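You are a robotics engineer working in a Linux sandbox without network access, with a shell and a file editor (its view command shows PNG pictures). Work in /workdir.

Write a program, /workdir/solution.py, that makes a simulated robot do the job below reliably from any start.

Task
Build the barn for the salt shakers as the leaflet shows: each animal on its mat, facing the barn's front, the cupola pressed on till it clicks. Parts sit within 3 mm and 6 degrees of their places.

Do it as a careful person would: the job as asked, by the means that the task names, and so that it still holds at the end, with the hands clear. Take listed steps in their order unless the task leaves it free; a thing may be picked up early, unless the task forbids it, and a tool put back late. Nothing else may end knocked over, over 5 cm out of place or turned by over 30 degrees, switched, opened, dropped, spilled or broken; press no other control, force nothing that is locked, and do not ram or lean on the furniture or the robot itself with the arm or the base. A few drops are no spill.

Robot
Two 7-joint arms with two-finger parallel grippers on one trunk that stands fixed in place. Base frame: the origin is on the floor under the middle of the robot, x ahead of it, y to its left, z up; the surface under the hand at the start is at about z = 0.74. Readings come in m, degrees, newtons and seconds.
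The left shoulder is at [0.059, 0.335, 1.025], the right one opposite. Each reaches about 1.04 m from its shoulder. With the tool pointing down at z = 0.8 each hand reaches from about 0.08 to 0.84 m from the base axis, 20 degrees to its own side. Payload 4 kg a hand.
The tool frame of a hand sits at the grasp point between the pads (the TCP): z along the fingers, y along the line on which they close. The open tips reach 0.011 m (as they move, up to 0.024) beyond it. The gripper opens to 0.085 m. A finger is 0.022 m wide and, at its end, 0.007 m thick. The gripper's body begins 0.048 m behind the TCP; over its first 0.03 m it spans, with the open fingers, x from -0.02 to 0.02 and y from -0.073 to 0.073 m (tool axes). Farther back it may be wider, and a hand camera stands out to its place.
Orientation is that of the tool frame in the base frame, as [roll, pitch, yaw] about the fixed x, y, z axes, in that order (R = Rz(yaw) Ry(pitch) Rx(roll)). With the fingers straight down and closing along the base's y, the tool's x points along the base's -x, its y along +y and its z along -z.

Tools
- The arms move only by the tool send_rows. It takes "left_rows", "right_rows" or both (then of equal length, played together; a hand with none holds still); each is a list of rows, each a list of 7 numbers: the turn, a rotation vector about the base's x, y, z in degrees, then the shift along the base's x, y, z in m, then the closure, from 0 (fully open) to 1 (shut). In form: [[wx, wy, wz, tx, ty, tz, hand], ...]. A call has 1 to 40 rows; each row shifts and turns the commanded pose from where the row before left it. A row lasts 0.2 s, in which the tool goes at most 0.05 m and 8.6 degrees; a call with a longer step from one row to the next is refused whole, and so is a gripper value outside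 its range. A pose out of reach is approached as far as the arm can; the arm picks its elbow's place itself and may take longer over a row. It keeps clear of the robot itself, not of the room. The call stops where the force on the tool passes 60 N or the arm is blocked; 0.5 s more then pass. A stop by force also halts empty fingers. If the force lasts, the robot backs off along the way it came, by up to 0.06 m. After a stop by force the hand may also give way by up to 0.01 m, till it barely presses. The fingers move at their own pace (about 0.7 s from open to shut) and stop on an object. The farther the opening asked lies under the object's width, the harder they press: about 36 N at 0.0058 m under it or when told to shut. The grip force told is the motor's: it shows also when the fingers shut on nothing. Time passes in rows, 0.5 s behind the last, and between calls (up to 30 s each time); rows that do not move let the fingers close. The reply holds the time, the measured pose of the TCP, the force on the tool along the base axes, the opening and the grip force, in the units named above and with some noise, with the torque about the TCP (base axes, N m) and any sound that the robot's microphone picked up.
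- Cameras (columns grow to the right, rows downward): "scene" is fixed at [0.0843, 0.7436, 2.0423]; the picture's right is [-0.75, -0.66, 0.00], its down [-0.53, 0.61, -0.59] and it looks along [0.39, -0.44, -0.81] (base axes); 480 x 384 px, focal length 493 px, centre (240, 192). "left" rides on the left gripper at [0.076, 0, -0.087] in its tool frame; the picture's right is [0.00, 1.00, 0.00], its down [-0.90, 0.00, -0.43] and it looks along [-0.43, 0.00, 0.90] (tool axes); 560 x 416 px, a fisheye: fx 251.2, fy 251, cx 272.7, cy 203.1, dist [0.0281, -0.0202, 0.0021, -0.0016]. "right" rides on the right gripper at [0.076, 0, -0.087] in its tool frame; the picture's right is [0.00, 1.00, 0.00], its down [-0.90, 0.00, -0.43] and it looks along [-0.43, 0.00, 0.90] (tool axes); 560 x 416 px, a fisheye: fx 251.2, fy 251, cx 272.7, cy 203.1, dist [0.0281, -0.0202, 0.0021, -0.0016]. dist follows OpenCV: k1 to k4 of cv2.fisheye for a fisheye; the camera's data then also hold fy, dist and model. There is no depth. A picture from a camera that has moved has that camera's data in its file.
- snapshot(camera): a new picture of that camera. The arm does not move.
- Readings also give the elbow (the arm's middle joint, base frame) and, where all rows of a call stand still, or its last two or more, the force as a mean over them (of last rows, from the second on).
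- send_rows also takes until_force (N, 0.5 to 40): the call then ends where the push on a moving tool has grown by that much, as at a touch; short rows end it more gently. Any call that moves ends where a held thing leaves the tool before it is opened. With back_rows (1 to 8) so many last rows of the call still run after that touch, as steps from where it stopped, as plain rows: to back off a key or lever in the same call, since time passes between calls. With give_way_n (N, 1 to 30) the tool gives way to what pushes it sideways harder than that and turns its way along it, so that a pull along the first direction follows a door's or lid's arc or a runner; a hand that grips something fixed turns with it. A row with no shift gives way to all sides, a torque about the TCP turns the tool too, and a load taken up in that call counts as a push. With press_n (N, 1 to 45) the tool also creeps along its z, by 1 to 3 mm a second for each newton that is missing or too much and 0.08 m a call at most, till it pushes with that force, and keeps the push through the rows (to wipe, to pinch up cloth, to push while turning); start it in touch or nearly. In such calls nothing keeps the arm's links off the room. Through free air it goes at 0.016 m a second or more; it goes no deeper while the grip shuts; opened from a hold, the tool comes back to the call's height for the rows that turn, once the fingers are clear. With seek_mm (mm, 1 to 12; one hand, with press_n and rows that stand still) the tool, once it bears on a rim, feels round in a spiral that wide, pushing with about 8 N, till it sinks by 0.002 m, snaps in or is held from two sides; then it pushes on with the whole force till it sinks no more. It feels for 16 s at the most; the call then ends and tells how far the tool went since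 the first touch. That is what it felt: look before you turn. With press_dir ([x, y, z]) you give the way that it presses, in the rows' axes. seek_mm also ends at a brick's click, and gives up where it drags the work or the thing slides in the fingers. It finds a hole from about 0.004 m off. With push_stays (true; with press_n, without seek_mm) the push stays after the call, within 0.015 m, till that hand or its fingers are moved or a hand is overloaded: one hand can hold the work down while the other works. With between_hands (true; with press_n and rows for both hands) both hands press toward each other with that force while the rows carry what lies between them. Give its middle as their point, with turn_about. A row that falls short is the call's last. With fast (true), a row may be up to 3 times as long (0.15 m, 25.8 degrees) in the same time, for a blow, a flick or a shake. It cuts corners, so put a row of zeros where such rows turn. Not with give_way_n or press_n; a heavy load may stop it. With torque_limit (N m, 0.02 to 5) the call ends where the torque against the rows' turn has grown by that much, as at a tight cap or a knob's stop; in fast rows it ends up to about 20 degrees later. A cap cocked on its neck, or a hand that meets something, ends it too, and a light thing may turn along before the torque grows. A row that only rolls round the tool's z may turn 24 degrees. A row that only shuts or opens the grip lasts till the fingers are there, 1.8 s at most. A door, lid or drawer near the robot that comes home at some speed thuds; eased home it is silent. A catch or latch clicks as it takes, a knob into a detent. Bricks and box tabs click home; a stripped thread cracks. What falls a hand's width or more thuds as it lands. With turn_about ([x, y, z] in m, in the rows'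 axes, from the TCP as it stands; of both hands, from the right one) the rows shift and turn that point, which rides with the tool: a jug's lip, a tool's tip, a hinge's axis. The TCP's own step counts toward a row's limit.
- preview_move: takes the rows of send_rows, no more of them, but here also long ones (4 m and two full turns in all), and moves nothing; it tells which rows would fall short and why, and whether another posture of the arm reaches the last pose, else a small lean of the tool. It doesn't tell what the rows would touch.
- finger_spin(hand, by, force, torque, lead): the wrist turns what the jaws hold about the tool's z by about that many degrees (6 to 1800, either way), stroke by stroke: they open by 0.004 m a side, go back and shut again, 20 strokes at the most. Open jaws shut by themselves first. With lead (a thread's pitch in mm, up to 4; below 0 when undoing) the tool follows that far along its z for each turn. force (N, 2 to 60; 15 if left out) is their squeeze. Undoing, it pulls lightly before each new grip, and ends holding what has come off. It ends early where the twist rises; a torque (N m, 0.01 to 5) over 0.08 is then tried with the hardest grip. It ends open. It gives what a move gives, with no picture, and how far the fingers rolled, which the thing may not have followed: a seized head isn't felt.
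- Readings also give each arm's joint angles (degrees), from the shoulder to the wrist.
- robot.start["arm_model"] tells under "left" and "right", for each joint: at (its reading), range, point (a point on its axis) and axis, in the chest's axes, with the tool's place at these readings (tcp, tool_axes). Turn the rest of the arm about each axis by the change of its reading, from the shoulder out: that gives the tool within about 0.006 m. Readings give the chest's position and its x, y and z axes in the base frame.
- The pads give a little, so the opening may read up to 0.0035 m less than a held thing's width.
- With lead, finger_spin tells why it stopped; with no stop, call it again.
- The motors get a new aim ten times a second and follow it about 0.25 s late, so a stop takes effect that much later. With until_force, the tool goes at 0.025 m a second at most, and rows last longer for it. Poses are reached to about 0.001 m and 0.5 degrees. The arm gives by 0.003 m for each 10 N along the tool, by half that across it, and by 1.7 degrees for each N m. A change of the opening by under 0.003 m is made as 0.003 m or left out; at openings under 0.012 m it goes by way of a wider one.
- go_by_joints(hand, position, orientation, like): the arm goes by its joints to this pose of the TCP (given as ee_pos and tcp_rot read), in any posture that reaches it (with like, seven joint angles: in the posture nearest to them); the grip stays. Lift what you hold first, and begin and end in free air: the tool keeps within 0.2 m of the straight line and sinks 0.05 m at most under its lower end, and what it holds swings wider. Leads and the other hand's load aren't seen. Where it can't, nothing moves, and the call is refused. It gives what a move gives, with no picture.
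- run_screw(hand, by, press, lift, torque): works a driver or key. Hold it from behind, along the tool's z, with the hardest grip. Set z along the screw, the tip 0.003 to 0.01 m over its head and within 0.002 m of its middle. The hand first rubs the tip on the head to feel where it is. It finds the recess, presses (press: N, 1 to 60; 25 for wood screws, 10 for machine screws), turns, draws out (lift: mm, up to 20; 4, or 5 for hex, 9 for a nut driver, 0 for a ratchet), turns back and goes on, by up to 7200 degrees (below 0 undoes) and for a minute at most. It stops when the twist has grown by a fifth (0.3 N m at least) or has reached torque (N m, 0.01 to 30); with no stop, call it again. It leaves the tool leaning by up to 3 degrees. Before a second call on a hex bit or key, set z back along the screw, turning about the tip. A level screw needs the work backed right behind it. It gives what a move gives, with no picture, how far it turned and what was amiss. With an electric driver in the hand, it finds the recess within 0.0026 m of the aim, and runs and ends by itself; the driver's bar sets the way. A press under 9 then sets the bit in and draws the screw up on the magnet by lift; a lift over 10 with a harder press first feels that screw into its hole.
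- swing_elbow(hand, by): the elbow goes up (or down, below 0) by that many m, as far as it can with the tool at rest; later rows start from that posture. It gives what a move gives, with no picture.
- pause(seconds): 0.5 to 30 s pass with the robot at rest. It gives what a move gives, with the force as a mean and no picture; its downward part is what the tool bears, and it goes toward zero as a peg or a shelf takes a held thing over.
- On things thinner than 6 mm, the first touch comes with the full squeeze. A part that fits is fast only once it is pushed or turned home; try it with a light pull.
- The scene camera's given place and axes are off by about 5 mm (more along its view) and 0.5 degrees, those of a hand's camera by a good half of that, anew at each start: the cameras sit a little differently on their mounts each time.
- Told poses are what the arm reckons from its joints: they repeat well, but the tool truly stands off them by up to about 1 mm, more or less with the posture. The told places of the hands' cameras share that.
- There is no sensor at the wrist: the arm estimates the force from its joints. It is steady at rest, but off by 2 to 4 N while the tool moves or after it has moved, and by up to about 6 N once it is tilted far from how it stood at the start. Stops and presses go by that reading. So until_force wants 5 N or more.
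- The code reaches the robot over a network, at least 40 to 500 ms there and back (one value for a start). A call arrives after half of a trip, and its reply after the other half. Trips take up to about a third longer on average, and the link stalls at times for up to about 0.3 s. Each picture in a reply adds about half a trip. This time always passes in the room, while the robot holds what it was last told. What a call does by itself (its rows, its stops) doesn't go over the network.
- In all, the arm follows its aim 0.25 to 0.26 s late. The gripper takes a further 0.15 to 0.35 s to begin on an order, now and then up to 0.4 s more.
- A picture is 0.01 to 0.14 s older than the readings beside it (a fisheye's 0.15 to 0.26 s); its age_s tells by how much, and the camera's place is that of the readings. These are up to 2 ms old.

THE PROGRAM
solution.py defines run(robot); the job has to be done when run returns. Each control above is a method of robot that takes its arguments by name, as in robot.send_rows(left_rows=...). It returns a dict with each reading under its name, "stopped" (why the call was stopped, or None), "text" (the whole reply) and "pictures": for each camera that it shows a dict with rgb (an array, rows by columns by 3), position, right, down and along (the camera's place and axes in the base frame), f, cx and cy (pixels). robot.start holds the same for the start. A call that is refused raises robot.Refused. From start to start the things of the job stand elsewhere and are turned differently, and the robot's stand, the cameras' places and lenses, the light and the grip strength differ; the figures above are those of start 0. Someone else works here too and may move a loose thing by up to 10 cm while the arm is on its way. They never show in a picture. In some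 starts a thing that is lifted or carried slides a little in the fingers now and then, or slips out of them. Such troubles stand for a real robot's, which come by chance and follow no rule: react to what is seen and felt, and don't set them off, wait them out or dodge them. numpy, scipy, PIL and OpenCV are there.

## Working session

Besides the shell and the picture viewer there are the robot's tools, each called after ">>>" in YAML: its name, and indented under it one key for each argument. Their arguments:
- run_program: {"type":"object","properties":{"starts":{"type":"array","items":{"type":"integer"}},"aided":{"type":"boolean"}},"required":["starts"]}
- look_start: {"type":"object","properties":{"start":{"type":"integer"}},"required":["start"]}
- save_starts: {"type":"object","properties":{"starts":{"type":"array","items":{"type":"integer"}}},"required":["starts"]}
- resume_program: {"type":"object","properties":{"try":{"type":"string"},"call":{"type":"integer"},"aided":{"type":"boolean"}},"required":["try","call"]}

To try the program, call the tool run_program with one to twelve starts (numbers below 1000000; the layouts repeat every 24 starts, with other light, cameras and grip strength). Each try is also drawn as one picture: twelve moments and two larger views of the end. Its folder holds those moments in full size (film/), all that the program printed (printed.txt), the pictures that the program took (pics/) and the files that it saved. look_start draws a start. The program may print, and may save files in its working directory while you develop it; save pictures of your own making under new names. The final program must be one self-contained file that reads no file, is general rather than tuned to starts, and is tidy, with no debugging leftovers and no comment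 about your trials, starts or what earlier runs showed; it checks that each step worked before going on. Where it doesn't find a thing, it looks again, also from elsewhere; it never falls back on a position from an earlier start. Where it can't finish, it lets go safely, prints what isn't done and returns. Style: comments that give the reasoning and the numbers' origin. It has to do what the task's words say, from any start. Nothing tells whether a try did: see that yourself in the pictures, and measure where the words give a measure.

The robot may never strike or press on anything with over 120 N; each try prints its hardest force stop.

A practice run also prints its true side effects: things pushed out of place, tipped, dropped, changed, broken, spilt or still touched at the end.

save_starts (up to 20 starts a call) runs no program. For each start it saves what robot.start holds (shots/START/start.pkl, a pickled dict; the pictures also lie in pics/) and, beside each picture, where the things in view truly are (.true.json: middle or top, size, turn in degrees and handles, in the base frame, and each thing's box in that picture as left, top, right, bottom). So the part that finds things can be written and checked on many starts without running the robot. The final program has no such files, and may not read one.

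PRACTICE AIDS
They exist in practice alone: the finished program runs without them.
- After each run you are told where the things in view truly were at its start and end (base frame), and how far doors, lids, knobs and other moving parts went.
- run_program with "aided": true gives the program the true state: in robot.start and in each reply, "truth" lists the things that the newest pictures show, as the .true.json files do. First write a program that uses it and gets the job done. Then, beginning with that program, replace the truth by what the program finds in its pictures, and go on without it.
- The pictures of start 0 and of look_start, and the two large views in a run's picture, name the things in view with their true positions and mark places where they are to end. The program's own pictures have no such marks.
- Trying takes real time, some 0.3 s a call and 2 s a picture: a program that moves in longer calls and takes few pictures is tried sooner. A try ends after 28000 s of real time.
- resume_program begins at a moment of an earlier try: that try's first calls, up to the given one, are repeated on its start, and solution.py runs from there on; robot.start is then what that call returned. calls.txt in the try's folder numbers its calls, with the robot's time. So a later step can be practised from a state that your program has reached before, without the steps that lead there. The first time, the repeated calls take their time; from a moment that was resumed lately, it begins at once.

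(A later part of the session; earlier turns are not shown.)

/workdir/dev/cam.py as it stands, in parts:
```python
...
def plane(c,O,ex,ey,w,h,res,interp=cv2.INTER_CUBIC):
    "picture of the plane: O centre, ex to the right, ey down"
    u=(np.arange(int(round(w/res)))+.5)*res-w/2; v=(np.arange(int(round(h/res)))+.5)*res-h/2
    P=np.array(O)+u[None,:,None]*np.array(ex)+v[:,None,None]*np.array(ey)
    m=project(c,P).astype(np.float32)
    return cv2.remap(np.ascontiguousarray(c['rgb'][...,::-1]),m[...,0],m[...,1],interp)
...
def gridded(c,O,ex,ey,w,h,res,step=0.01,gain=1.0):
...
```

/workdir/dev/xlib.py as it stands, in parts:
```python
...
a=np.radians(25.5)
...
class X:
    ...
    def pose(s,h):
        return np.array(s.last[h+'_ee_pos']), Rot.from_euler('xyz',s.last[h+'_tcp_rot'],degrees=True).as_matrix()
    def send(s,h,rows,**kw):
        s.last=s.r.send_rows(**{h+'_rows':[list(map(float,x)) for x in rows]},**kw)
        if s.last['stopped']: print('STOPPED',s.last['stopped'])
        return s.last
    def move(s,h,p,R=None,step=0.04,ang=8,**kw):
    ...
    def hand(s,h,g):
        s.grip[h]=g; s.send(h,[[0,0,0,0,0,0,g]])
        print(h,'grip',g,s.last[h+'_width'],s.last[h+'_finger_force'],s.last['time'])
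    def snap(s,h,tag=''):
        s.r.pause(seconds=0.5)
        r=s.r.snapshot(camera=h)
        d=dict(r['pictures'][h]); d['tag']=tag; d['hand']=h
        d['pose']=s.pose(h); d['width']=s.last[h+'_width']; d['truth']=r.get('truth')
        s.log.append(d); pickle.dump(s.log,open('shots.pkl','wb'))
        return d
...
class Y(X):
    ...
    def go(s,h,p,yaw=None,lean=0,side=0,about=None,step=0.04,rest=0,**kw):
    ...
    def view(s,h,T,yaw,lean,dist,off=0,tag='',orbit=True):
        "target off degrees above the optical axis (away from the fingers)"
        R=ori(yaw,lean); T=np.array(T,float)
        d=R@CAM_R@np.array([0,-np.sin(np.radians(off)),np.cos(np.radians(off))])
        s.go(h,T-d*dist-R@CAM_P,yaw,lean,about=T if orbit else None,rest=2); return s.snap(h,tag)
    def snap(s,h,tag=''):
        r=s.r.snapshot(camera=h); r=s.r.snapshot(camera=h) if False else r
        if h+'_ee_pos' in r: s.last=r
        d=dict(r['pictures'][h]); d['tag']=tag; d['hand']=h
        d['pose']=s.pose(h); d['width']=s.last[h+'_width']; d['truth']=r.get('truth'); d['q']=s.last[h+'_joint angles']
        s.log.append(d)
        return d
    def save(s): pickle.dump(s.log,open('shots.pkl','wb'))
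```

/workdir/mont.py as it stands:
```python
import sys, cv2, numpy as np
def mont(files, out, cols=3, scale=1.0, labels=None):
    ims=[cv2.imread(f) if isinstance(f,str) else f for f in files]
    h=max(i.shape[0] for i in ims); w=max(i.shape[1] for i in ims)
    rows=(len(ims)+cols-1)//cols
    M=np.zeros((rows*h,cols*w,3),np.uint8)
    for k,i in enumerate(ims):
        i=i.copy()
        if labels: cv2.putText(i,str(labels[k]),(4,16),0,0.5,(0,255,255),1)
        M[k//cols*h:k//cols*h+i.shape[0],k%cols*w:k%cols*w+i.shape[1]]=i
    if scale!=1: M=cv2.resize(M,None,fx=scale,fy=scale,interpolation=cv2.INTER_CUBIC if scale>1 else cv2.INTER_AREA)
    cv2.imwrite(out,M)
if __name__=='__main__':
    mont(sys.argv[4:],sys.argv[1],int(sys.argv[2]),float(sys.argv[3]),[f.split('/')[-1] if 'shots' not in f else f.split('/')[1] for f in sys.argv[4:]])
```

```bash
cd /workdir; head -5 runs/006_start15/printed.txt | cut -c1-300; grep -E "grip 1|STOP" runs/006_start15/printed.txt; grep err runs/006_start15/printed.txt | sed -E 's/ q \[.*\] F/ F/' | head -24 | cut -c1-140; cat > t.py <<'EOF'
import sys; sys.path.insert(0,'dev')
from cam import *
from mont import mont
L=pickle.load(open('runs/006_start15/shots.pkl','rb'))
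ims=[];lab=[]
def persp(c,T,size=0.085,n=236):
    p=np.array(c['position']); a=T-p; a/=np.linalg.norm(a); r=np.array(c['right']); r=r-a*(r@a); r/=np.linalg.norm(r); d=np.cross(a,r)
    im=plane(c,T,-r,-d,size,size,size/n); return im
for i,c in enumerate(L):
    if '_' in c['tag']: continue
    ims.append(persp(c,np.array([0.5645,-0.045,0.787]))); lab.append(i)
mont(ims,'v/a.png',8,1,lab)
EOF
python3 t.py
```

```text
[[-0.1, 0.6, -0.4], [-0.3, 0.2, 0.3], [-0.4, 0.2, 0.2], [-0.3, 0.2, 0.2]] [-179.9, -0.1, 150.1] 7.0
[[-0.7, -0.3, 1.1], [-0.4, 0.0, 1.2], [-0.4, 0.0, 1.2], [-0.3, 0.0, 1.2]] [-179.8, 0.1, 90.1] 12.8
[[-0.1, 0.4, 0.1], [0.0, 0.4, 0.5], [0.0, 0.4, 0.5], [0.0, 0.4, 0.5]] [-179.8, 0.1, 90.1] 17.0
[[-0.5, 0.4, 0.5], [-0.5, 0.4, 0.5], [-0.5, 0.4, 0.5], [-0.5, 0.4, 0.5]] [-179.8, 0.1, 90.1] 21.2
['stopped', 'text', 'taken', 'pictures']
right grip 1 0.0384 32.6 26.8
right grip 1 0.0371 32.7 72.2
right grip 1 0.0371 32.7 85.6
right grip 1 0.0376 33.6 130.2
right grip 1 0.0451 30.6 144.0
right grip 1 0.0456 31.6 189.5
right grip 1 0.0416 33.2 205.6
right grip 1 0.0403 33.0 251.3
right grip 1 0.0291 32.4 265.4
right grip 1 0.0291 32.7 310.8
right grip 1 0.0291 32.3 329.8
right grip 1 0.0288 33.1 375.2
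right [ 0.564 -0.045  0.9  ] [-30.   0.   0.] err [ 0.   1.2 -2. ] [-0.  0.  0.] F [-1.0, 0.6, -0.5] t 57.2
right [ 0.572 -0.054  0.854] [-50.  25.   0.] err [ 0.3  1.  -1.4] [-0.1  0.1  0.2] F [-0.9, -0.1, -1.2] t 59.3
right [ 0.56  -0.044  0.855] [-10.  45.   0.] err [ 0.7  1.1 -1.7] [ 0.2 -0.   0.2] F [0.1, -1.5, 2.1] t 61.7
right [ 0.577 -0.041  0.849] [20. 20.  0.] err [ 0.1  1.1 -1.7] [-0.1 -0.2  0.1] F [0.5, -1.6, 2.9] t 64.4
right [ 0.564 -0.045  0.9  ] [-90.   0.   0.] err [ 0.5  1.1 -1.6] [ 0.  0. -0.] F [-1.5, 1.3, -0.4] t 68.2
right [ 0.564 -0.045  0.795] [-90.   0.   0.] err [ 0.3  1.  -1.5] [0.  0.  0.2] F [0.7, -1.5, 0.3] t 69.9
right [ 0.564 -0.045  0.88 ] [-90.   0.   0.] err [-0.3  0.7 -1.8] [-0.   0.2  0.3] F [-0.1, -1.4, -2.0] t 73.5
right [ 0.38  -0.107  0.779] [-90.   0.   0.] err [ 0.   0.5 -1.7] [-0.   0.2  0.3] F [-0.9, -0.1, -2.3] t 76.5
right [ 0.38  -0.107  0.776] [-90.   0.   0.] err [ 0.   1.1 -1.4] [-0.   0.1  0.2] F [-0.9, 0.8, 1.0] t 77.5
right [ 0.38  -0.107  0.88 ] [-90.   0.   0.] err [ 0.4  0.7 -1.8] [0.  0.  0.2] F [-1.2, -1.2, 0.1] t 80.4
right [ 0.371 -0.172  0.87 ] [-90.   0.   0.] err [ 0.2  1.  -1.8] [-0.   0.1  0.3] F [-1.5, -0.8, -0.8] t 81.8
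right [ 0.371 -0.172  0.775] [-90.   0.   0.] err [ 0.2  0.9 -2.4] [-0.   0.3  0.3] F [-0.1, -0.7, 0.2] t 83.5
right [ 0.371 -0.172  0.88 ] [-90.   0.   0.] err [-0.4  1.  -1.6] [-0.   0.1  0.3] F [-1.7, 1.4, -1.5] t 86.8
right [ 0.564 -0.045  0.88 ] [-90.   0.   0.] err [ 0.1  0.6 -2.4] [-0.1  0.2  0.3] F [-1.7, 1.2, -1.0] t 89.0
right [ 0.564 -0.045  0.799] [-90.   0.   0.] err [ 0.2  1.7 -1.7] [-0.   0.1  0.3] F [0.7, -0.2, 0.5] t 90.5
right [ 0.564 -0.045  0.795] [-90.   0.   0.] err [-0.1  1.4 -1.7] [-0.1  0.2  0.3] F [-1.6, -1.1, -1.0] t 91.5
right [ 0.564 -0.045  0.9  ] [-90.   0.   0.] err [ 0.4  1.  -1.6] [-0.   0.1  0.3] F [-0.9, -0.8, 0.3] t 94.4
right [ 0.564 -0.108  0.837] [-90.   0.   0.] err [ 0.1  1.  -1.9] [-0.   0.1  0.3] F [-0.7, -0.8, 0.9] t 96.0
right [ 0.554 -0.051  0.85 ] [-150.    0.    0.] err [ 0.2  1.1 -2.7] [0.1 0.3 0.2] F [-0.9, -0.1, -0.2] t 98.9
right [ 0.554 -0.039  0.85 ] [-210.    0.    0.] err [ 0.2  1.3 -2.4] [ 0.2  0.1 -0. ] F [-0.5, 0.7, -0.9] t 101.7
right [ 0.564 -0.033  0.85 ] [-270.    0.    0.] err [ 0.   1.1 -2.1] [-0.1  0.2  0.2] F [0.1, -0.8, 0.9] t 104.6
right [ 0.561 -0.052  0.854] [-300.   42.    0.] err [-0.1  0.9 -2.5] [0.  0.1 0.4] F [3.0, -1.1, 2.7] t 107.5
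right [ 0.564 -0.045  0.9  ] [-30.   0.   0.] err [ 0.8  1.9 -3.8] [ 0.3 -0.1  0.5] F [1.0, 0.0, 0.7] t 115.8
right [ 0.564 -0.045  0.9  ] [-30.   0.   0.] err [-0.3  0.5 -2.3] [-0.2  0.3  0. ] F [-1.2, 0.3, -1.9] t 174.8
```

View /workdir/v/a.png

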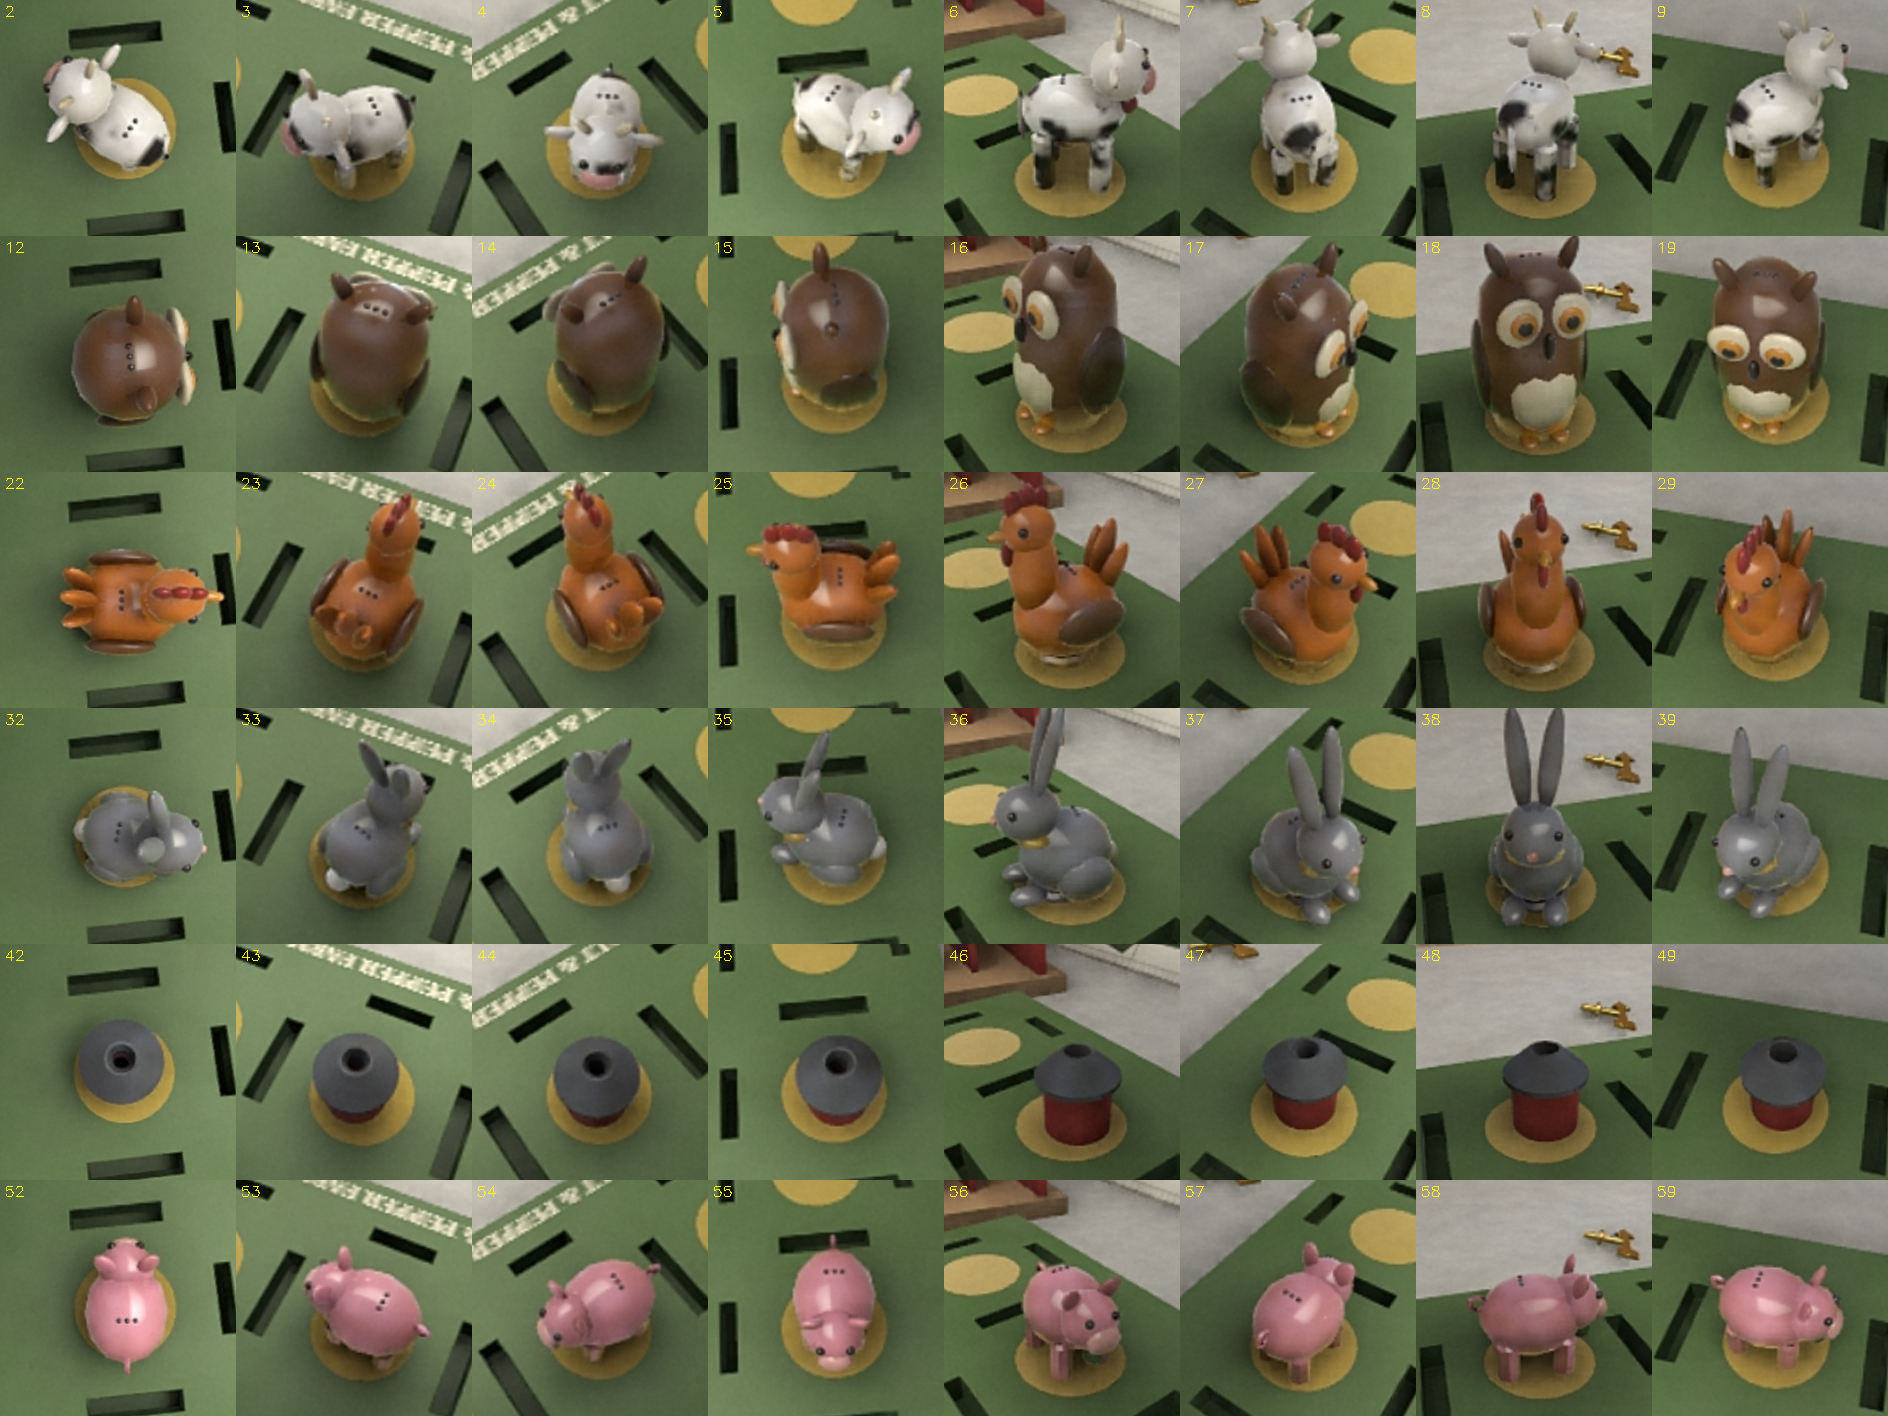

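```bash
cd /workdir
cat > dev/x4.py <<'EOF'
def Z(a): return Rot.from_euler('z',a,degrees=True).as_matrix()
def run(robot):
    x=Y(robot)
    B=np.array([0.56,-0.0453,0.76]); RB=Z(-84.0)
    def tr(*names):
        for t in robot.snapshot(camera='left').get('truth',[]):
            if t['name'] in names: print('   ',t['name'],t['centre'],t['yaw'],t['tilt'])
    def rd(h='left'): return (np.round(x.pose(h)[0]*1e3,1).tolist(),x.last[h+'_ft_force'],x.last[h+'_width'])
    if abs(robot.start['left_ee_pos'][0]-0.5092)<1e-4 and abs(robot.start['pictures']['left']['rgb'].mean()-MEAN)<0.01:
        h='left'; S=np.array([0.52,0.1,1.0])
        x.go('right',[0.5,-0.3,1.05],-270)
        x.go(h,S,180)
        x.view('right',S+[0,0,0.02],-270,55,0.22,10,'grip',orbit=False)
        x.go(h,S,270,rest=2); x.snap('right','grip')
        for g in (0.5,0.75,0.93): x.hand(h,g); x.snap('right','grip')
        K=np.array([0.662,0.27,0]); RK=Z(-96.2)
        x.hand(h,0.68)
        parts=(('back',[0.662,0.270],0.845,[0,.046],0),('end',[0.5567,0.2253],0.845,[-.1247,.0045],90),('div',[0.507,0.2308],0.806,[-.0416,.0045],90),('gate',[0.463,0.2912],0.784,[0,-.0395],0),('gable',[0.6123,0.2752],0.855,None,0),('rail',[0.4133,0.2965],0.778,None,0))
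        for name,p,top,slot,turn in parts:
            zg=top+0.004
            x.go(h,[*p,0.93],264); x.go(h,[*p,zg],264,step=0.025,rest=2); x.snap(h,name+'_pre'); x.hand(h,1); z0=x.pose(h)[0][2]
            x.go(h,[*p,zg+0.02],264,step=0.007); x.go(h,[*p,1.0],264)
            H=S+[0,0.03,(zg-0.746)*0.7]
            x.go(h,H,180,rest=2); x.snap('right',name); x.snap(h,name+'_held')
            if name in ('end','gate','back'): x.go(h,H,225 if name=='back' else 270,rest=2); x.snap('right',name)
            if slot is not None:
                q=B+RB@np.array([*slot,0]); yaw=276-turn
                x.go(h,[*q[:2],1.0],yaw); x.go(h,[*q[:2],zg+0.02],yaw,rest=2); x.snap(h,name+'_hover'); print(name,'hover',rd())
                x.go(h,[*q[:2],zg-0.004],yaw,step=0.003,until_force=8); print(name,'z0',z0,rd(),x.last['text'].split('\n')[0] if x.last['stopped'] else '')
                x.last=robot.pause(seconds=0.5); print(rd()); x.hand(h,0.82); x.go(h,[*q[:2],0.93],yaw); x.hand(h,0.68)
            else:
                x.go(h,[*p,1.0],264); x.go(h,[*p,zg+0.015],264); x.go(h,[*p,zg-0.004],264,step=0.003,until_force=8); print(name,'z0',z0,rd()); x.hand(h,0.68); x.go(h,[*p,0.93],264)
        x.go(h,[0.5,0.3,1.05],270)
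        h='right'; p=[0.707,-0.353]
        x.go(h,[0.6,-0.35,1.05],-193); x.go(h,[*p,0.95],-193); x.go(h,[*p,0.896],-193,step=0.02,rest=2); x.snap(h,'roof_pre'); x.hand(h,1)
        x.go(h,[*p,1.0],-193); x.go(h,[0.52,-0.15,1.1],-270,rest=2); x.snap(h,'roof_held')
        x.view('left',[0.52,-0.15,1.0],270,55,0.24,10,'roof',orbit=False)
        x.go(h,[0.52,-0.2,1.1],-225,rest=2); x.snap('left','roof')
        x.go(h,[0.52,-0.24,1.1],-180,rest=2); x.snap('left','roof'); x.last=robot.pause(seconds=1); print('roof',rd(h))
        x.go(h,[*p,0.98],-193); x.go(h,[*p,0.89],-193,until_force=6); print(rd(h)); x.hand(h,0); x.go(h,[*p,0.98],-193)
    else:
        h='left'; x.go('right',[0.45,-0.4,1.05],0)
        for g,F in ((0.1,8),(0.1,20),(1,15)):
            q=B+RB@np.array([0,-0.024 if g<1 else 0,0]); x.hand(h,g); x.go(h,[*q[:2],0.80],6,rest=2)
            x.go(h,[*q[:2],0.765],6,step=0.003,until_force=6); print('touch',g,rd())
            x.send(h,[[0,0,0,0,0,0,g]]*5,press_n=F); print('press',rd())
            x.send(h,[[0,0,0,0.003,0,0,g]]*7,press_n=F); print('drag',rd()); tr('barn base')
            x.send(h,[[0,0,-1.5,0,0,0,g]]*6,press_n=F); print('turn',rd()); tr('barn base')
            x.send(h,[[0,0,1.5,0,0,0,g]]*6+[[0,0,0,-0.003,0,0,g]]*7,press_n=F); print('back',rd()); tr('barn base')
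            x.cmd[h]=None; x.go(h,[*q[:2],0.82],6,rest=2)
        t=[t for t in robot.snapshot(camera='left')['truth'] if t['name']=='barn base'][0]
        q=np.array(t['centre'])+RB@np.array([0,0.0045,0]); yaw=t['yaw']+90
        x.hand(h,0.105); x.v=True; x.go(h,[*q[:2],0.79],yaw,rest=2); x.go(h,[*q[:2],0.79],yaw,rest=2); x.snap(h,'slots')
        x.go(h,[*q[:2],0.76],yaw,step=0.002,until_force=6); print('slots',rd())
        x.hand(h,1); x.last=robot.pause(seconds=1); print(rd()); p=x.pose(h)[0]
        x.go(h,p+[0,0,0.03],yaw,step=.006); x.last=robot.pause(seconds=1); print('lifted',rd()); tr('barn base')
        x.go(h,p+[0,0,0.03],yaw+10,step=.006); tr('barn base')
        x.go(h,p+[0,0,0.001],yaw,step=.006); x.hand(h,0.105); x.go(h,p+[0,0,0.05],yaw); tr('barn base')
    x.save()
EOF
python3 -c "
import pickle
for s in (15,39):
    S=pickle.load(open(f'shots/{s}/start.pkl','rb')); print(S['left_ee_pos'],S['pictures']['left']['rgb'].mean())
S=pickle.load(open(f'shots/15/start.pkl','rb')); open('dev/x4.py','a').write('MEAN=%f\n'%S['pictures']['left']['rgb'].mean())"
sed -i 's/-MEAN)<0.01/-MEAN)<1/' dev/x4.py
cat dev/xlib.py dev/x4.py > solution.py
```

```text
[0.5092, 0.1892, 0.9996] 94.81437013507326
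[0.4986, 0.2161, 1.0292] 95.1912359775641
```

>>> run_program:
  starts: [15,39]
  aided: true

```text
start 15: the program crashed; ended at 181 s after 119 calls; force stops 1, the hardest at 60 N; side effects: none; picture: runs/007_start15/film.png
truly, at the start (base frame, m): barn base middle [0.56, -0.045, 0.75], turned -84.0 degrees; back wall middle [0.662, 0.27, 0.796], turned -96.0 degrees; end wall middle [0.568, 0.335, 0.8], turned -96.0 degrees; end wall middle [0.557, 0.225, 0.8], turned -96.0 degrees; stall divider middle [0.519, 0.34, 0.776], turned -96.0 degrees; stall divider middle [0.507, 0.231, 0.776], turned -96.0 degrees; stall gate middle [0.473, 0.388, 0.765], turned -96.0 degrees; stall gate middle [0.463, 0.291, 0.765], turned -96.0 degrees; stall gate middle [0.453, 0.193, 0.765], turned -96.0 degrees; barn gable middle [0.612, 0.275, 0.805], turned -96.0 degrees; loft rail middle [0.413, 0.296, 0.762], turned -96.0 degrees; loft floor middle [0.49, -0.392, 0.76], turned 87.0 degrees; barn roof middle [0.707, -0.353, 0.819], turned 77.0 degrees; weather vane middle [0.712, -0.127, 0.745], turned -17.0 degrees; farm cow shaker middle [0.38, -0.107, 0.77], turned 61.0 degrees; farm pig shaker middle [0.445, 0.085, 0.759], turned 6.0 degrees
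truly, at the end (base frame, m): barn base middle [0.56, -0.045, 0.75], turned -84.0 degrees; back wall middle [0.613, -0.035, 0.81], turned -84.0 degrees; end wall middle [0.568, 0.335, 0.8], turned -96.0 degrees; end wall middle [0.551, 0.08, 0.804], turned -174.0 degrees; stall divider middle [0.518, 0.34, 0.776], turned -96.0 degrees; stall divider middle [0.561, -0.004, 0.78], turned -174.0 degrees; stall gate middle [0.473, 0.388, 0.765], turned -96.0 degrees; stall gate middle [0.485, -0.19, 0.743], turned 104.0 degrees; stall gate middle [0.452, 0.193, 0.765], turned -96.0 degrees; barn gable middle [0.612, 0.275, 0.805], turned -96.0 degrees; loft rail middle [0.413, 0.296, 0.762], turned -96.0 degrees; loft floor middle [0.49, -0.392, 0.76], turned 87.0 degrees; barn roof middle [0.707, -0.353, 0.819], turned 77.0 degrees; weather vane middle [0.712, -0.127, 0.745], turned -17.0 degrees; farm cow shaker middle [0.38, -0.107, 0.77], turned 61.0 degrees; farm pig shaker middle [0.445, 0.085, 0.759], turned 6.0 degrees
, -14.3, 78.2, -125.9] F [-8.8, 17.7, 2.9] t 128.6
left grip 0.68 0.0269 0.1 129.9
left [0.612 0.275 0.93 ] [264.   0.   0.] err [-0.8 -5.9 -1.7] [ 4.2  1.1 -0.8] q [19.0, 40.5, 20.2, 71.4, -9.3, 71.5, -83.2] F [-2.0, -0.7, 2.4] t 132.3
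left grip 1 0.0061 31.7 135.4
left [0.612 0.275 1.   ] [264.   0.   0.] err [-0.6  0.8 -1.2] [ 0.1 -0.3 -0. ] q [15.4, 35.9, 19.2, 66.0, -11.3, 79.6, -81.6] F [-1.0, 0.6, -0.6] t 145.3
STOPPED stopped in row 7 (left hand): the force on the tool changed by as much as was asked; the commanded pose now lies on the row's line, as far along as the tool got
left [0.612 0.275 0.855] [264.   0.   0.] err [ 0.2 -0.2  3.2] [ 0.3 -0.2 -0.1] q [15.4, 43.4, 17.6, 79.3, -13.7, 59.1, -79.3] F [-0.9, 0.8, 0.6] t 149.3
gable z0 0.8581 ([612.5, 275.0, 858.2], [-0.9, 0.8, 0.6], 0.0061)
left grip 0.68 0.0269 0.0 150.8
left grip 1 0.0061 32.0 159.0
STOPPED stopped in row 7 (left hand): the force on the tool changed by as much as was asked; the commanded pose now lies on the row's line, as far along as the tool got
left [0.413 0.296 0.778] [264.   0.   0.] err [0.2 0.  3.5] [-0.1  0.2 -0.1] q [14.8, 33.1, 13.2, 123.5, -17.1, 25.3, -72.0] F [-1.4, -0.1, 1.1] t 173.1
rail z0 0.7814 ([413.5, 296.5, 781.5], [-1.4, -0.1, 1.1], 0.0061)
left grip 0.68 0.0269 0.1 174.5
right [ 0.6  -0.35  1.05] [-193.    0.    0.] err [ 78.9 -62.6 -16.5] [10.5 -3.4 -5.1] q [-18.3, 46.4, -15.7, 41.1, 0.6, 91.1, -10.6] F [0.1, 1.7, -0.5] t 180.7
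Traceback (most recent call last):
  File "solution.py", line 118, in run
    x.go(h,[0.6,-0.35,1.05],-193); x.go(h,[*p,0.95],-193); x.go(h,[*p,0.896],-193,step=0.02,rest=2); x.snap(h,'roof_pre'); x.hand(h,1)
                                   ~~~~^^^^^^^^^^^^^^^^^^
  File "solution.py", line 65, in go
    s.send(h,rows[:40],**kw); rows=rows[40:]
    ~~~~~~^^^^^^^^^^^^^^^^^^
  File "solution.py", line 12, in send
    s.last=s.r.send_rows(**{h+'_rows':[list(map(float,x)) for x in rows]},**kw)
           ~~~~~~~~~~~~~^^^^^^^^^^^^^^^^^^^^^^^^^^^^^^^^^^^^^^^^^^^^^^^^^^^^^^^
Refused: row 1 steps farther than a row can; nothing moved

start 39: the program ran to its end; ended at 73 s after 51 calls; force stops 0; side effects: none; picture: runs/007_start39/film.png
truly, at the start (base frame, m): barn base middle [0.56, -0.045, 0.75], turned -84.0 degrees; back wall middle [0.662, 0.27, 0.796], turned -96.0 degrees; end wall middle [0.568, 0.335, 0.8], turned -96.0 degrees; end wall middle [0.557, 0.225, 0.8], turned -96.0 degrees; stall divider middle [0.519, 0.34, 0.776], turned -96.0 degrees; stall divider middle [0.507, 0.231, 0.776], turned -96.0 degrees; stall gate middle [0.473, 0.388, 0.765], turned -96.0 degrees; stall gate middle [0.463, 0.291, 0.765], turned -96.0 degrees; stall gate middle [0.453, 0.193, 0.765], turned -96.0 degrees; barn gable middle [0.612, 0.275, 0.805], turned -96.0 degrees; loft rail middle [0.413, 0.296, 0.762], turned -96.0 degrees; loft floor middle [0.49, -0.392, 0.76], turned 87.0 degrees; barn roof middle [0.707, -0.353, 0.819], turned 77.0 degrees; weather vane middle [0.712, -0.127, 0.745], turned -17.0 degrees; farm cow shaker middle [0.38, -0.107, 0.77], turned 61.0 degrees; farm pig shaker middle [0.445, 0.085, 0.759], turned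 6.0 degrees
truly, at the end (base frame, m): barn base middle [0.533, -0.044, 0.75], turned -90.0 degrees; back wall middle [0.662, 0.27, 0.796], turned -96.0 degrees; end wall middle [0.568, 0.335, 0.8], turned -96.0 degrees; end wall middle [0.557, 0.225, 0.8], turned -96.0 degrees; stall divider middle [0.519, 0.34, 0.776], turned -96.0 degrees; stall divider middle [0.507, 0.231, 0.776], turned -96.0 degrees; stall gate middle [0.473, 0.388, 0.765], turned -96.0 degrees; stall gate middle [0.463, 0.291, 0.765], turned -96.0 degrees; stall gate middle [0.453, 0.193, 0.765], turned -96.0 degrees; barn gable middle [0.612, 0.275, 0.805], turned -96.0 degrees; loft rail middle [0.413, 0.296, 0.762], turned -96.0 degrees; loft floor middle [0.49, -0.392, 0.76], turned 87.0 degrees; barn roof middle [0.707, -0.353, 0.819], turned 77.0 degrees; weather vane middle [0.712, -0.127, 0.745], turned -17.0 degrees; farm cow shaker middle [0.38, -0.107, 0.77], turned 61.0 degrees; farm pig shaker middle [0.433, 0.08, 0.759], turned 6.0 degrees
p 1 0.0 19.3 37.6
STOPPED stopped in row 8 (left hand): the force on the tool changed by as much as was asked; the commanded pose now lies on the row's line, as far along as the tool got
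left [ 0.56  -0.045  0.765] [6. 0. 0.] err [ 0.1  0.6 18.5] [ 0.3 -0.1 -0.2] q [24.6, 60.9, -29.0, 62.2, 28.6, 63.5, 120.8] F [0.2, 1.1, 1.9] t 41.2
touch 1 ([560.1, -44.7, 783.5], [0.2, 1.1, 1.9], 0.0)
press ([560.1, -44.9, 783.4], [-4.3, 5.0, 16.2], 0.0)
drag ([577.7, -48.8, 783.6], [-7.0, 0.8, 14.0], 0.0)
    barn base [0.533, -0.044, 0.75] -90.0 0
turn ([579.6, -48.8, 783.7], [-4.8, -0.6, 15.7], 0.0)
    barn base [0.533, -0.044, 0.75] -90.0 0
back ([569.7, -46.1, 783.9], [11.9, 0.1, 14.9], 0.0)
    barn base [0.533, -0.044, 0.75] -90.0 0
left [ 0.56  -0.045  0.82 ] [6. 0. 0.] err [ -9.6   0.8 -14. ] [ 0.5  1.5 -0.3] q [24.4, 59.4, -30.1, 61.5, 27.3, 66.9, 121.4] F [2.3, -0.2, -0.7] t 51.8
left grip 0.105 0.0765 0.1 53.7
left [ 0.537 -0.044  0.79 ] [0. 0. 0.] err [-0.2 -0.1  0.5] [-0.  -0.  -0.1] q [23.9, 58.4, -30.6, 67.7, 29.6, 61.3, 123.7] F [2.7, 0.6, 0.4] t 54.9
left [ 0.537 -0.044  0.79 ] [0. 0. 0.] err [-0.2  0.   0.4] [-0.  -0.  -0.1] q [23.9, 58.5, -30.6, 67.6, 29.6, 61.3, 123.7] F [2.6, 0.6, 0.4] t 56.2
STOPPED stopped in row 16 (left hand): the force on the tool changed by as much as was asked; the commanded pose now lies on the row's line, as far along as the tool got
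left [ 0.537 -0.044  0.76 ] [0. 0. 0.] err [-0.2  0.   8.4] [-0.  -0.  -0.1] q [24.2, 60.2, -30.0, 68.2, 30.4, 59.1, 123.1] F [1.9, 0.6, 0.6] t 60.2
slots ([537.3, -43.5, 768.4], [1.9, 0.6, 0.6], 0.0768)
left grip 1 0.0741 26.8 61.9
([538.5, -43.2, 769.0], [3.5, -0.1, 2.6], 0.0741)
left [ 0.538 -0.043  0.799] [0. 0. 0.] err [-1.2  0.3 -1.2] [ 0.1 -0.   0. ] q [23.8, 57.9, -30.9, 67.4, 29.5, 62.2, 123.7] F [2.3, 0.1, -5.8] t 65.4
lifted ([537.4, -43.0, 797.9], [2.3, 0.1, -5.8], 0.0741)
    barn base [0.533, -0.043, 0.779] -90.0 0
left [ 0.538 -0.043  0.799] [10.  0.  0.] err [-0.5 -0.1 -1.2] [ 0.1 -0.1 -0.5] q [24.8, 57.5, -28.7, 67.2, 27.6, 61.8, 115.4] F [2.6, 0.0, -6.2] t 68.4
    barn base [0.533, -0.044, 0.779] -80.0 0
left [ 0.538 -0.043  0.77 ] [0. 0. 0.] err [-0.5 -0.3 -0.9] [-0.   0.  -0.2] q [24.1, 60.2, -30.2, 68.1, 30.5, 59.3, 123.3] F [1.2, 1.6, -2.6] t 70.2
left grip 0.105 0.0768 0.0 72.0
left [ 0.538 -0.043  0.819] [0. 0. 0.] err [-1.7  0.4 -0.9] [-0.   0.  -0.3] q [23.6, 56.4, -31.7, 66.7, 29.0, 64.4, 124.4] F [1.1, -0.5, -0.8] t 73.0
    barn base [0.533, -0.044, 0.75] -90.0 0
```

```bash
cd /workdir; ls -l --time-style=full-iso runs/007_start*/{solution.py,printed.txt} | cut -c40-; grep -vE "grip 0|grip 1" runs/007_start15/printed.txt | sed -E 's/ q \[.*\] F/ F/' | head -32 | cut -c1-190; echo; grep -vE "err|STOPPED" runs/007_start39/printed.txt | head -20; cat >> dev/cam.py <<'EOF'
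import glob, json
def load(run,hand=None):
    out=[]
    for f in sorted(glob.glob(f'{run}/pics/*.png')):
        c=json.load(open(f[:-4]+'.json')); c['hand']=f[:-4].split('_')[-1]; c['file']=f
        if c['hand']=='scene' or (hand and c['hand']!=hand): continue
        c['rgb']=cv2.imread(f)[...,::-1]; c['position']=np.array(c['position']); out.append(c)
    return out
EOF
cat > t.py <<'EOF'
import sys; sys.path.insert(0,'dev')
from cam import *
from mont import mont
L=load('runs/007_start15','right')[1:]
print(len(L))
mont([c['rgb'][::-1,::-1,::-1][120:,60:520] for c in L[:15]],'v/a.png',4,1.05,list(range(15)))
EOF
python3 t.py
```

```text
4 17:07:05.219038516 +0000 runs/007_start15/printed.txt
4 17:01:48.317685693 +0000 runs/007_start15/solution.py
4 17:03:51.225690877 +0000 runs/007_start39/printed.txt
4 17:01:49.498815145 +0000 runs/007_start39/solution.py
right [ 0.5  -0.3   1.05] [-270.    0.    0.] err [-0.6 -0.4 -1.9] [0.2 0.2 0. ] F [-1.9, 0.4, 0.0] t 7.8
right [0.52  0.007 1.106] [-270.   55.    0.] err [-1.2 -0.7 -1.8] [ 0.2  0.1 -0. ] F [4.9, -2.0, 1.1] t 15.9
STOPPED stopped in row 7 (right hand): the arm was blocked (hand on the other arm); the commanded pose is now the measured one
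left [ 0.606 -0.04   1.   ] [276.   0.   0.] err [12.2 15.7 36.3] [-3.9 -5.6 -3.3] F [-1.3, 1.9, -2.7] t 43.0
STOPPED stopped in row 4 (left hand): the force on the tool passed its limit at 60 N (the readings are from after the stop); the commanded pose is now the measured one
left [ 0.606 -0.04   0.869] [276.   0.   0.] err [ 6.5  6.6 92.4] [-1.7 -1.8 -0.4] F [-2.1, -0.1, -1.6] t 44.6
back hover ([612.2, -33.9, 961.4], [-2.1, -0.1, -1.6], 0.008)
STOPPED stopped in row 5 (left hand): the force on the tool changed by as much as was asked; the commanded pose now lies on the row's line, as far along as the tool got
left [ 0.606 -0.04   0.845] [276.   0.   0.] err [  6.1   7.1 109.6] [-0.1 -0.5  0. ] F [-2.6, 0.2, -1.8] t 46.4
back z0 0.8488 ([611.8, -33.4, 954.6], [-2.6, 0.2, -1.8], 0.008) time: 46.4
([611.9, -33.5, 955.1], [-3.5, 2.8, -1.1], 0.008)
left [ 0.606 -0.04   0.93 ] [276.   0.   0.] err [-0.4 -0.6  2.1] [0.1 0.1 0.1] F [-1.4, 0.1, 0.7] t 49.7
left [0.551 0.079 1.   ] [186.   0.   0.] err [-1.3  1.4 -0.8] [ 0.5 -0.5  0.2] F [-1.2, 1.3, 1.9] t 71.3
left [0.551 0.079 0.869] [186.   0.   0.] err [-1.1  1.3 -0.4] [ 0.5 -0.5  0.3] F [-1.9, 0.6, 1.3] t 73.1
end hover ([550.3, 80.5, 868.6], [-1.9, 0.6, 1.3], 0.008)
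STOPPED stopped in row 9 (left hand): the force on the tool changed by as much as was asked; the commanded pose now lies on the row's line, as far along as the tool got
left [0.551 0.079 0.845] [186.   0.   0.] err [-0.3  0.4  7.5] [ 0.1 -0.4  0.2] F [-0.9, -1.1, 0.9] t 75.9
end z0 0.8483 ([551.1, 79.6, 852.5], [-0.9, -1.1, 0.9], 0.008) time: 75.9
([551.1, 79.6, 852.5], [-0.8, -1.2, 0.7], 0.008)
left [ 0.56  -0.003  1.   ] [186.   0.   0.] err [ 2.8  3.  -0.4] [-0.8 -0.2  0.2] F [1.0, 5.8, -0.3] t 95.5
left [ 0.56  -0.003  0.83 ] [186.   0.   0.] err [ 0.5 -0.5 82.8] [-0.5  0.1  0.2] F [0.2, 3.2, 1.8] t 96.7
div hover ([560.6, -4.0, 912.8], [0.2, 3.2, 1.8], 0.008)
left [ 0.56  -0.003  0.806] [186.   0.   0.] err [  0.5  -0.6 106.7] [-0.5  0.1  0.2] F [0.1, 3.1, 1.8] t 97.8
div z0 0.8099 ([560.6, -4.1, 912.7], [0.1, 3.1, 1.8], 0.008) 
([560.6, -4.1, 912.7], [0.1, 3.2, 1.7], 0.008)
left [ 0.56  -0.003  0.93 ] [186.   0.   0.] err [-0.6  4.2 -2.9] [1.4 0.6 0.2] F [1.6, 7.1, -3.0] t 102.0
left [0.463 0.291 0.93 ] [264.   0.   0.] err [-2.5 -5.8  2.6] [ 0.7  1.2 -0.5] F [-0.7, -0.4, 0.2] t 106.3
left [ 0.521 -0.049  1.   ] [276.   0.   0.] err [ 3.6 11.8  0.6] [-3.5 -0.9  1.1] F [-6.0, 24.5, 0.6] t 122.3
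left [ 0.521 -0.049  0.808] [276.   0.   0.] err [  0.7   3.8 155.4] [-0.6 -0.9 -0.5] F [-8.5, 17.3, 2.9] t 123.3
gate hover ([521.4, -45.6, 963.4], [-8.5, 17.3, 2.9], 0.0061)
left [ 0.521 -0.049  0.784] [276.   0.   0.] err [  0.2   4.  179.5] [-0.4 -0.8 -0.4] F [-8.3, 18.3, 2.5] t 125.4
gate z0 0.7875 ([520.9, -45.4, 963.5], [-8.3, 18.3, 2.5], 0.0061) 

left grip 0.1 0.0765 0.0 3.4
touch 0.1 ([536.2, -47.9, 774.1], [1.1, 0.9, 0.7], 0.0765)
press ([536.3, -47.9, 773.6], [-1.0, 1.4, 8.3], 0.0775)
drag ([555.2, -50.3, 773.2], [-4.4, 0.2, 7.8], 0.0779)
    barn base [0.56, -0.045, 0.75] -84.0 0
turn ([559.1, -48.2, 774.1], [1.3, 0.5, 0.7], 0.0765)
    barn base [0.56, -0.045, 0.75] -84.0 0
back ([544.8, -46.7, 771.9], [9.3, 0.6, 6.0], 0.0779)
    barn base [0.549, -0.048, 0.75] -83.0 0
left grip 0.1 0.0765 0.0 21.1
touch 0.1 ([536.4, -48.3, 773.9], [2.0, 0.4, 1.5], 0.0765)
press ([536.3, -49.7, 772.6], [-2.2, 2.3, 19.6], 0.0799)
drag ([551.7, -48.3, 770.1], [4.3, -1.0, 1.7], 0.0779)
    barn base [0.552, -0.048, 0.75] -86.0 0
turn ([555.6, -50.8, 766.7], [4.7, 1.0, 17.5], 0.0816)
    barn base [0.552, -0.048, 0.75] -86.0 0
back ([544.8, -50.4, 766.8], [18.1, -2.1, 19.2], 0.0819)
    barn base [0.552, -0.048, 0.75] -86.0 0
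left grip 1 0.0 19.3 37.6
touch 1 ([560.1, -44.7, 783.5], [0.2, 1.1, 1.9], 0.0)
14
```

View /workdir/v/a.png

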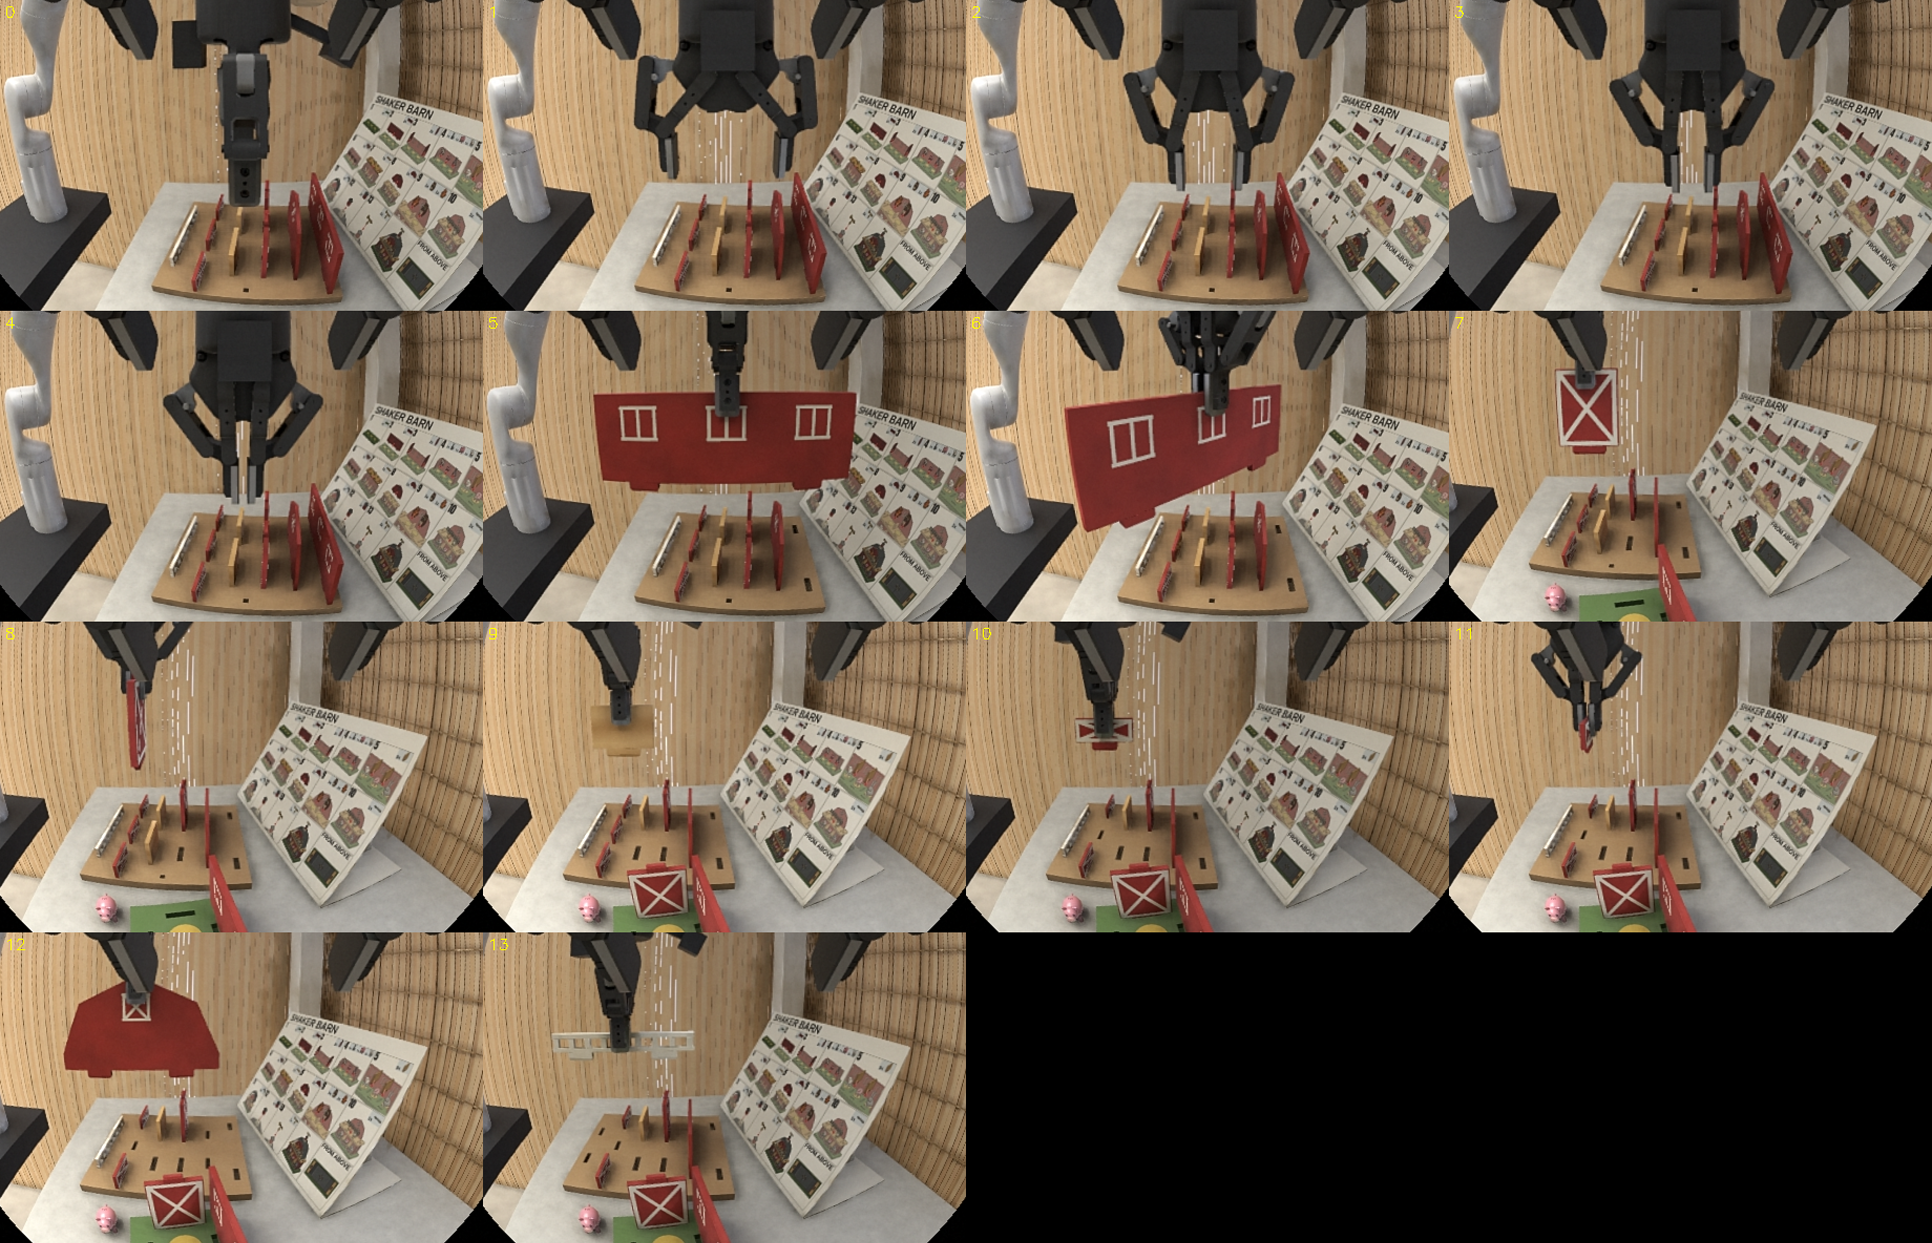

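```bash
cd /workdir
cat > t.py <<'EOF'
import sys; sys.path.insert(0,'dev')
from cam import *
from mont import mont
L=load('runs/007_start15','right')[1:]
S=np.array([0.52,0.1,1.0]); ex=np.array([1.,0,0]); ez=np.array([0,0,1.])
def H(top): return S+[0,0.03,(top+0.004-0.746)*0.7]
a=gridded(L[5],H(.845)+[0,-.004,-.05],ex,ez,.28,.13,.0002,gain=1.3)
b=gridded(L[12],H(.855)+[0,-.003,-.05],ex,ez,.2,.14,.0002,gain=1.3)
c=gridded(L[7],H(.845)+[0,-.004,-.05],ex,ez,.08,.14,.0002,gain=1.3)
d=gridded(L[13],H(.778)+[0,-.003,-.02],ex,ez,.18,.06,.0002,gain=1.)
e=gridded(L[10],H(.784)+[0,-.003,-.02],ex,ez,.1,.06,.0002,gain=1.3)
left=np.vstack([a,np.hstack([b,c]),np.hstack([d,e])])
f=gridded(L[1],S+[0,0,.04],ex,ez,.16,.165,.00025,gain=2.5)[:,:480]
f=gridded(L[1],S+[0,-0.011,.035],ex,ez,.16,.13,.00025,gain=2.5)
g=gridded(L[4],S+[0,-0.011,.035],ex,ez,.16,.13,.00025,gain=2.5)
h=gridded(L[0],S+[0.02,0,.06],ex,ez,.16,.1525,.00025,gain=2.5)
cv2.imwrite('v/a.png',np.hstack([left,np.vstack([f,g,h])]))
EOF
python3 t.py
```

```text
(no output)
```

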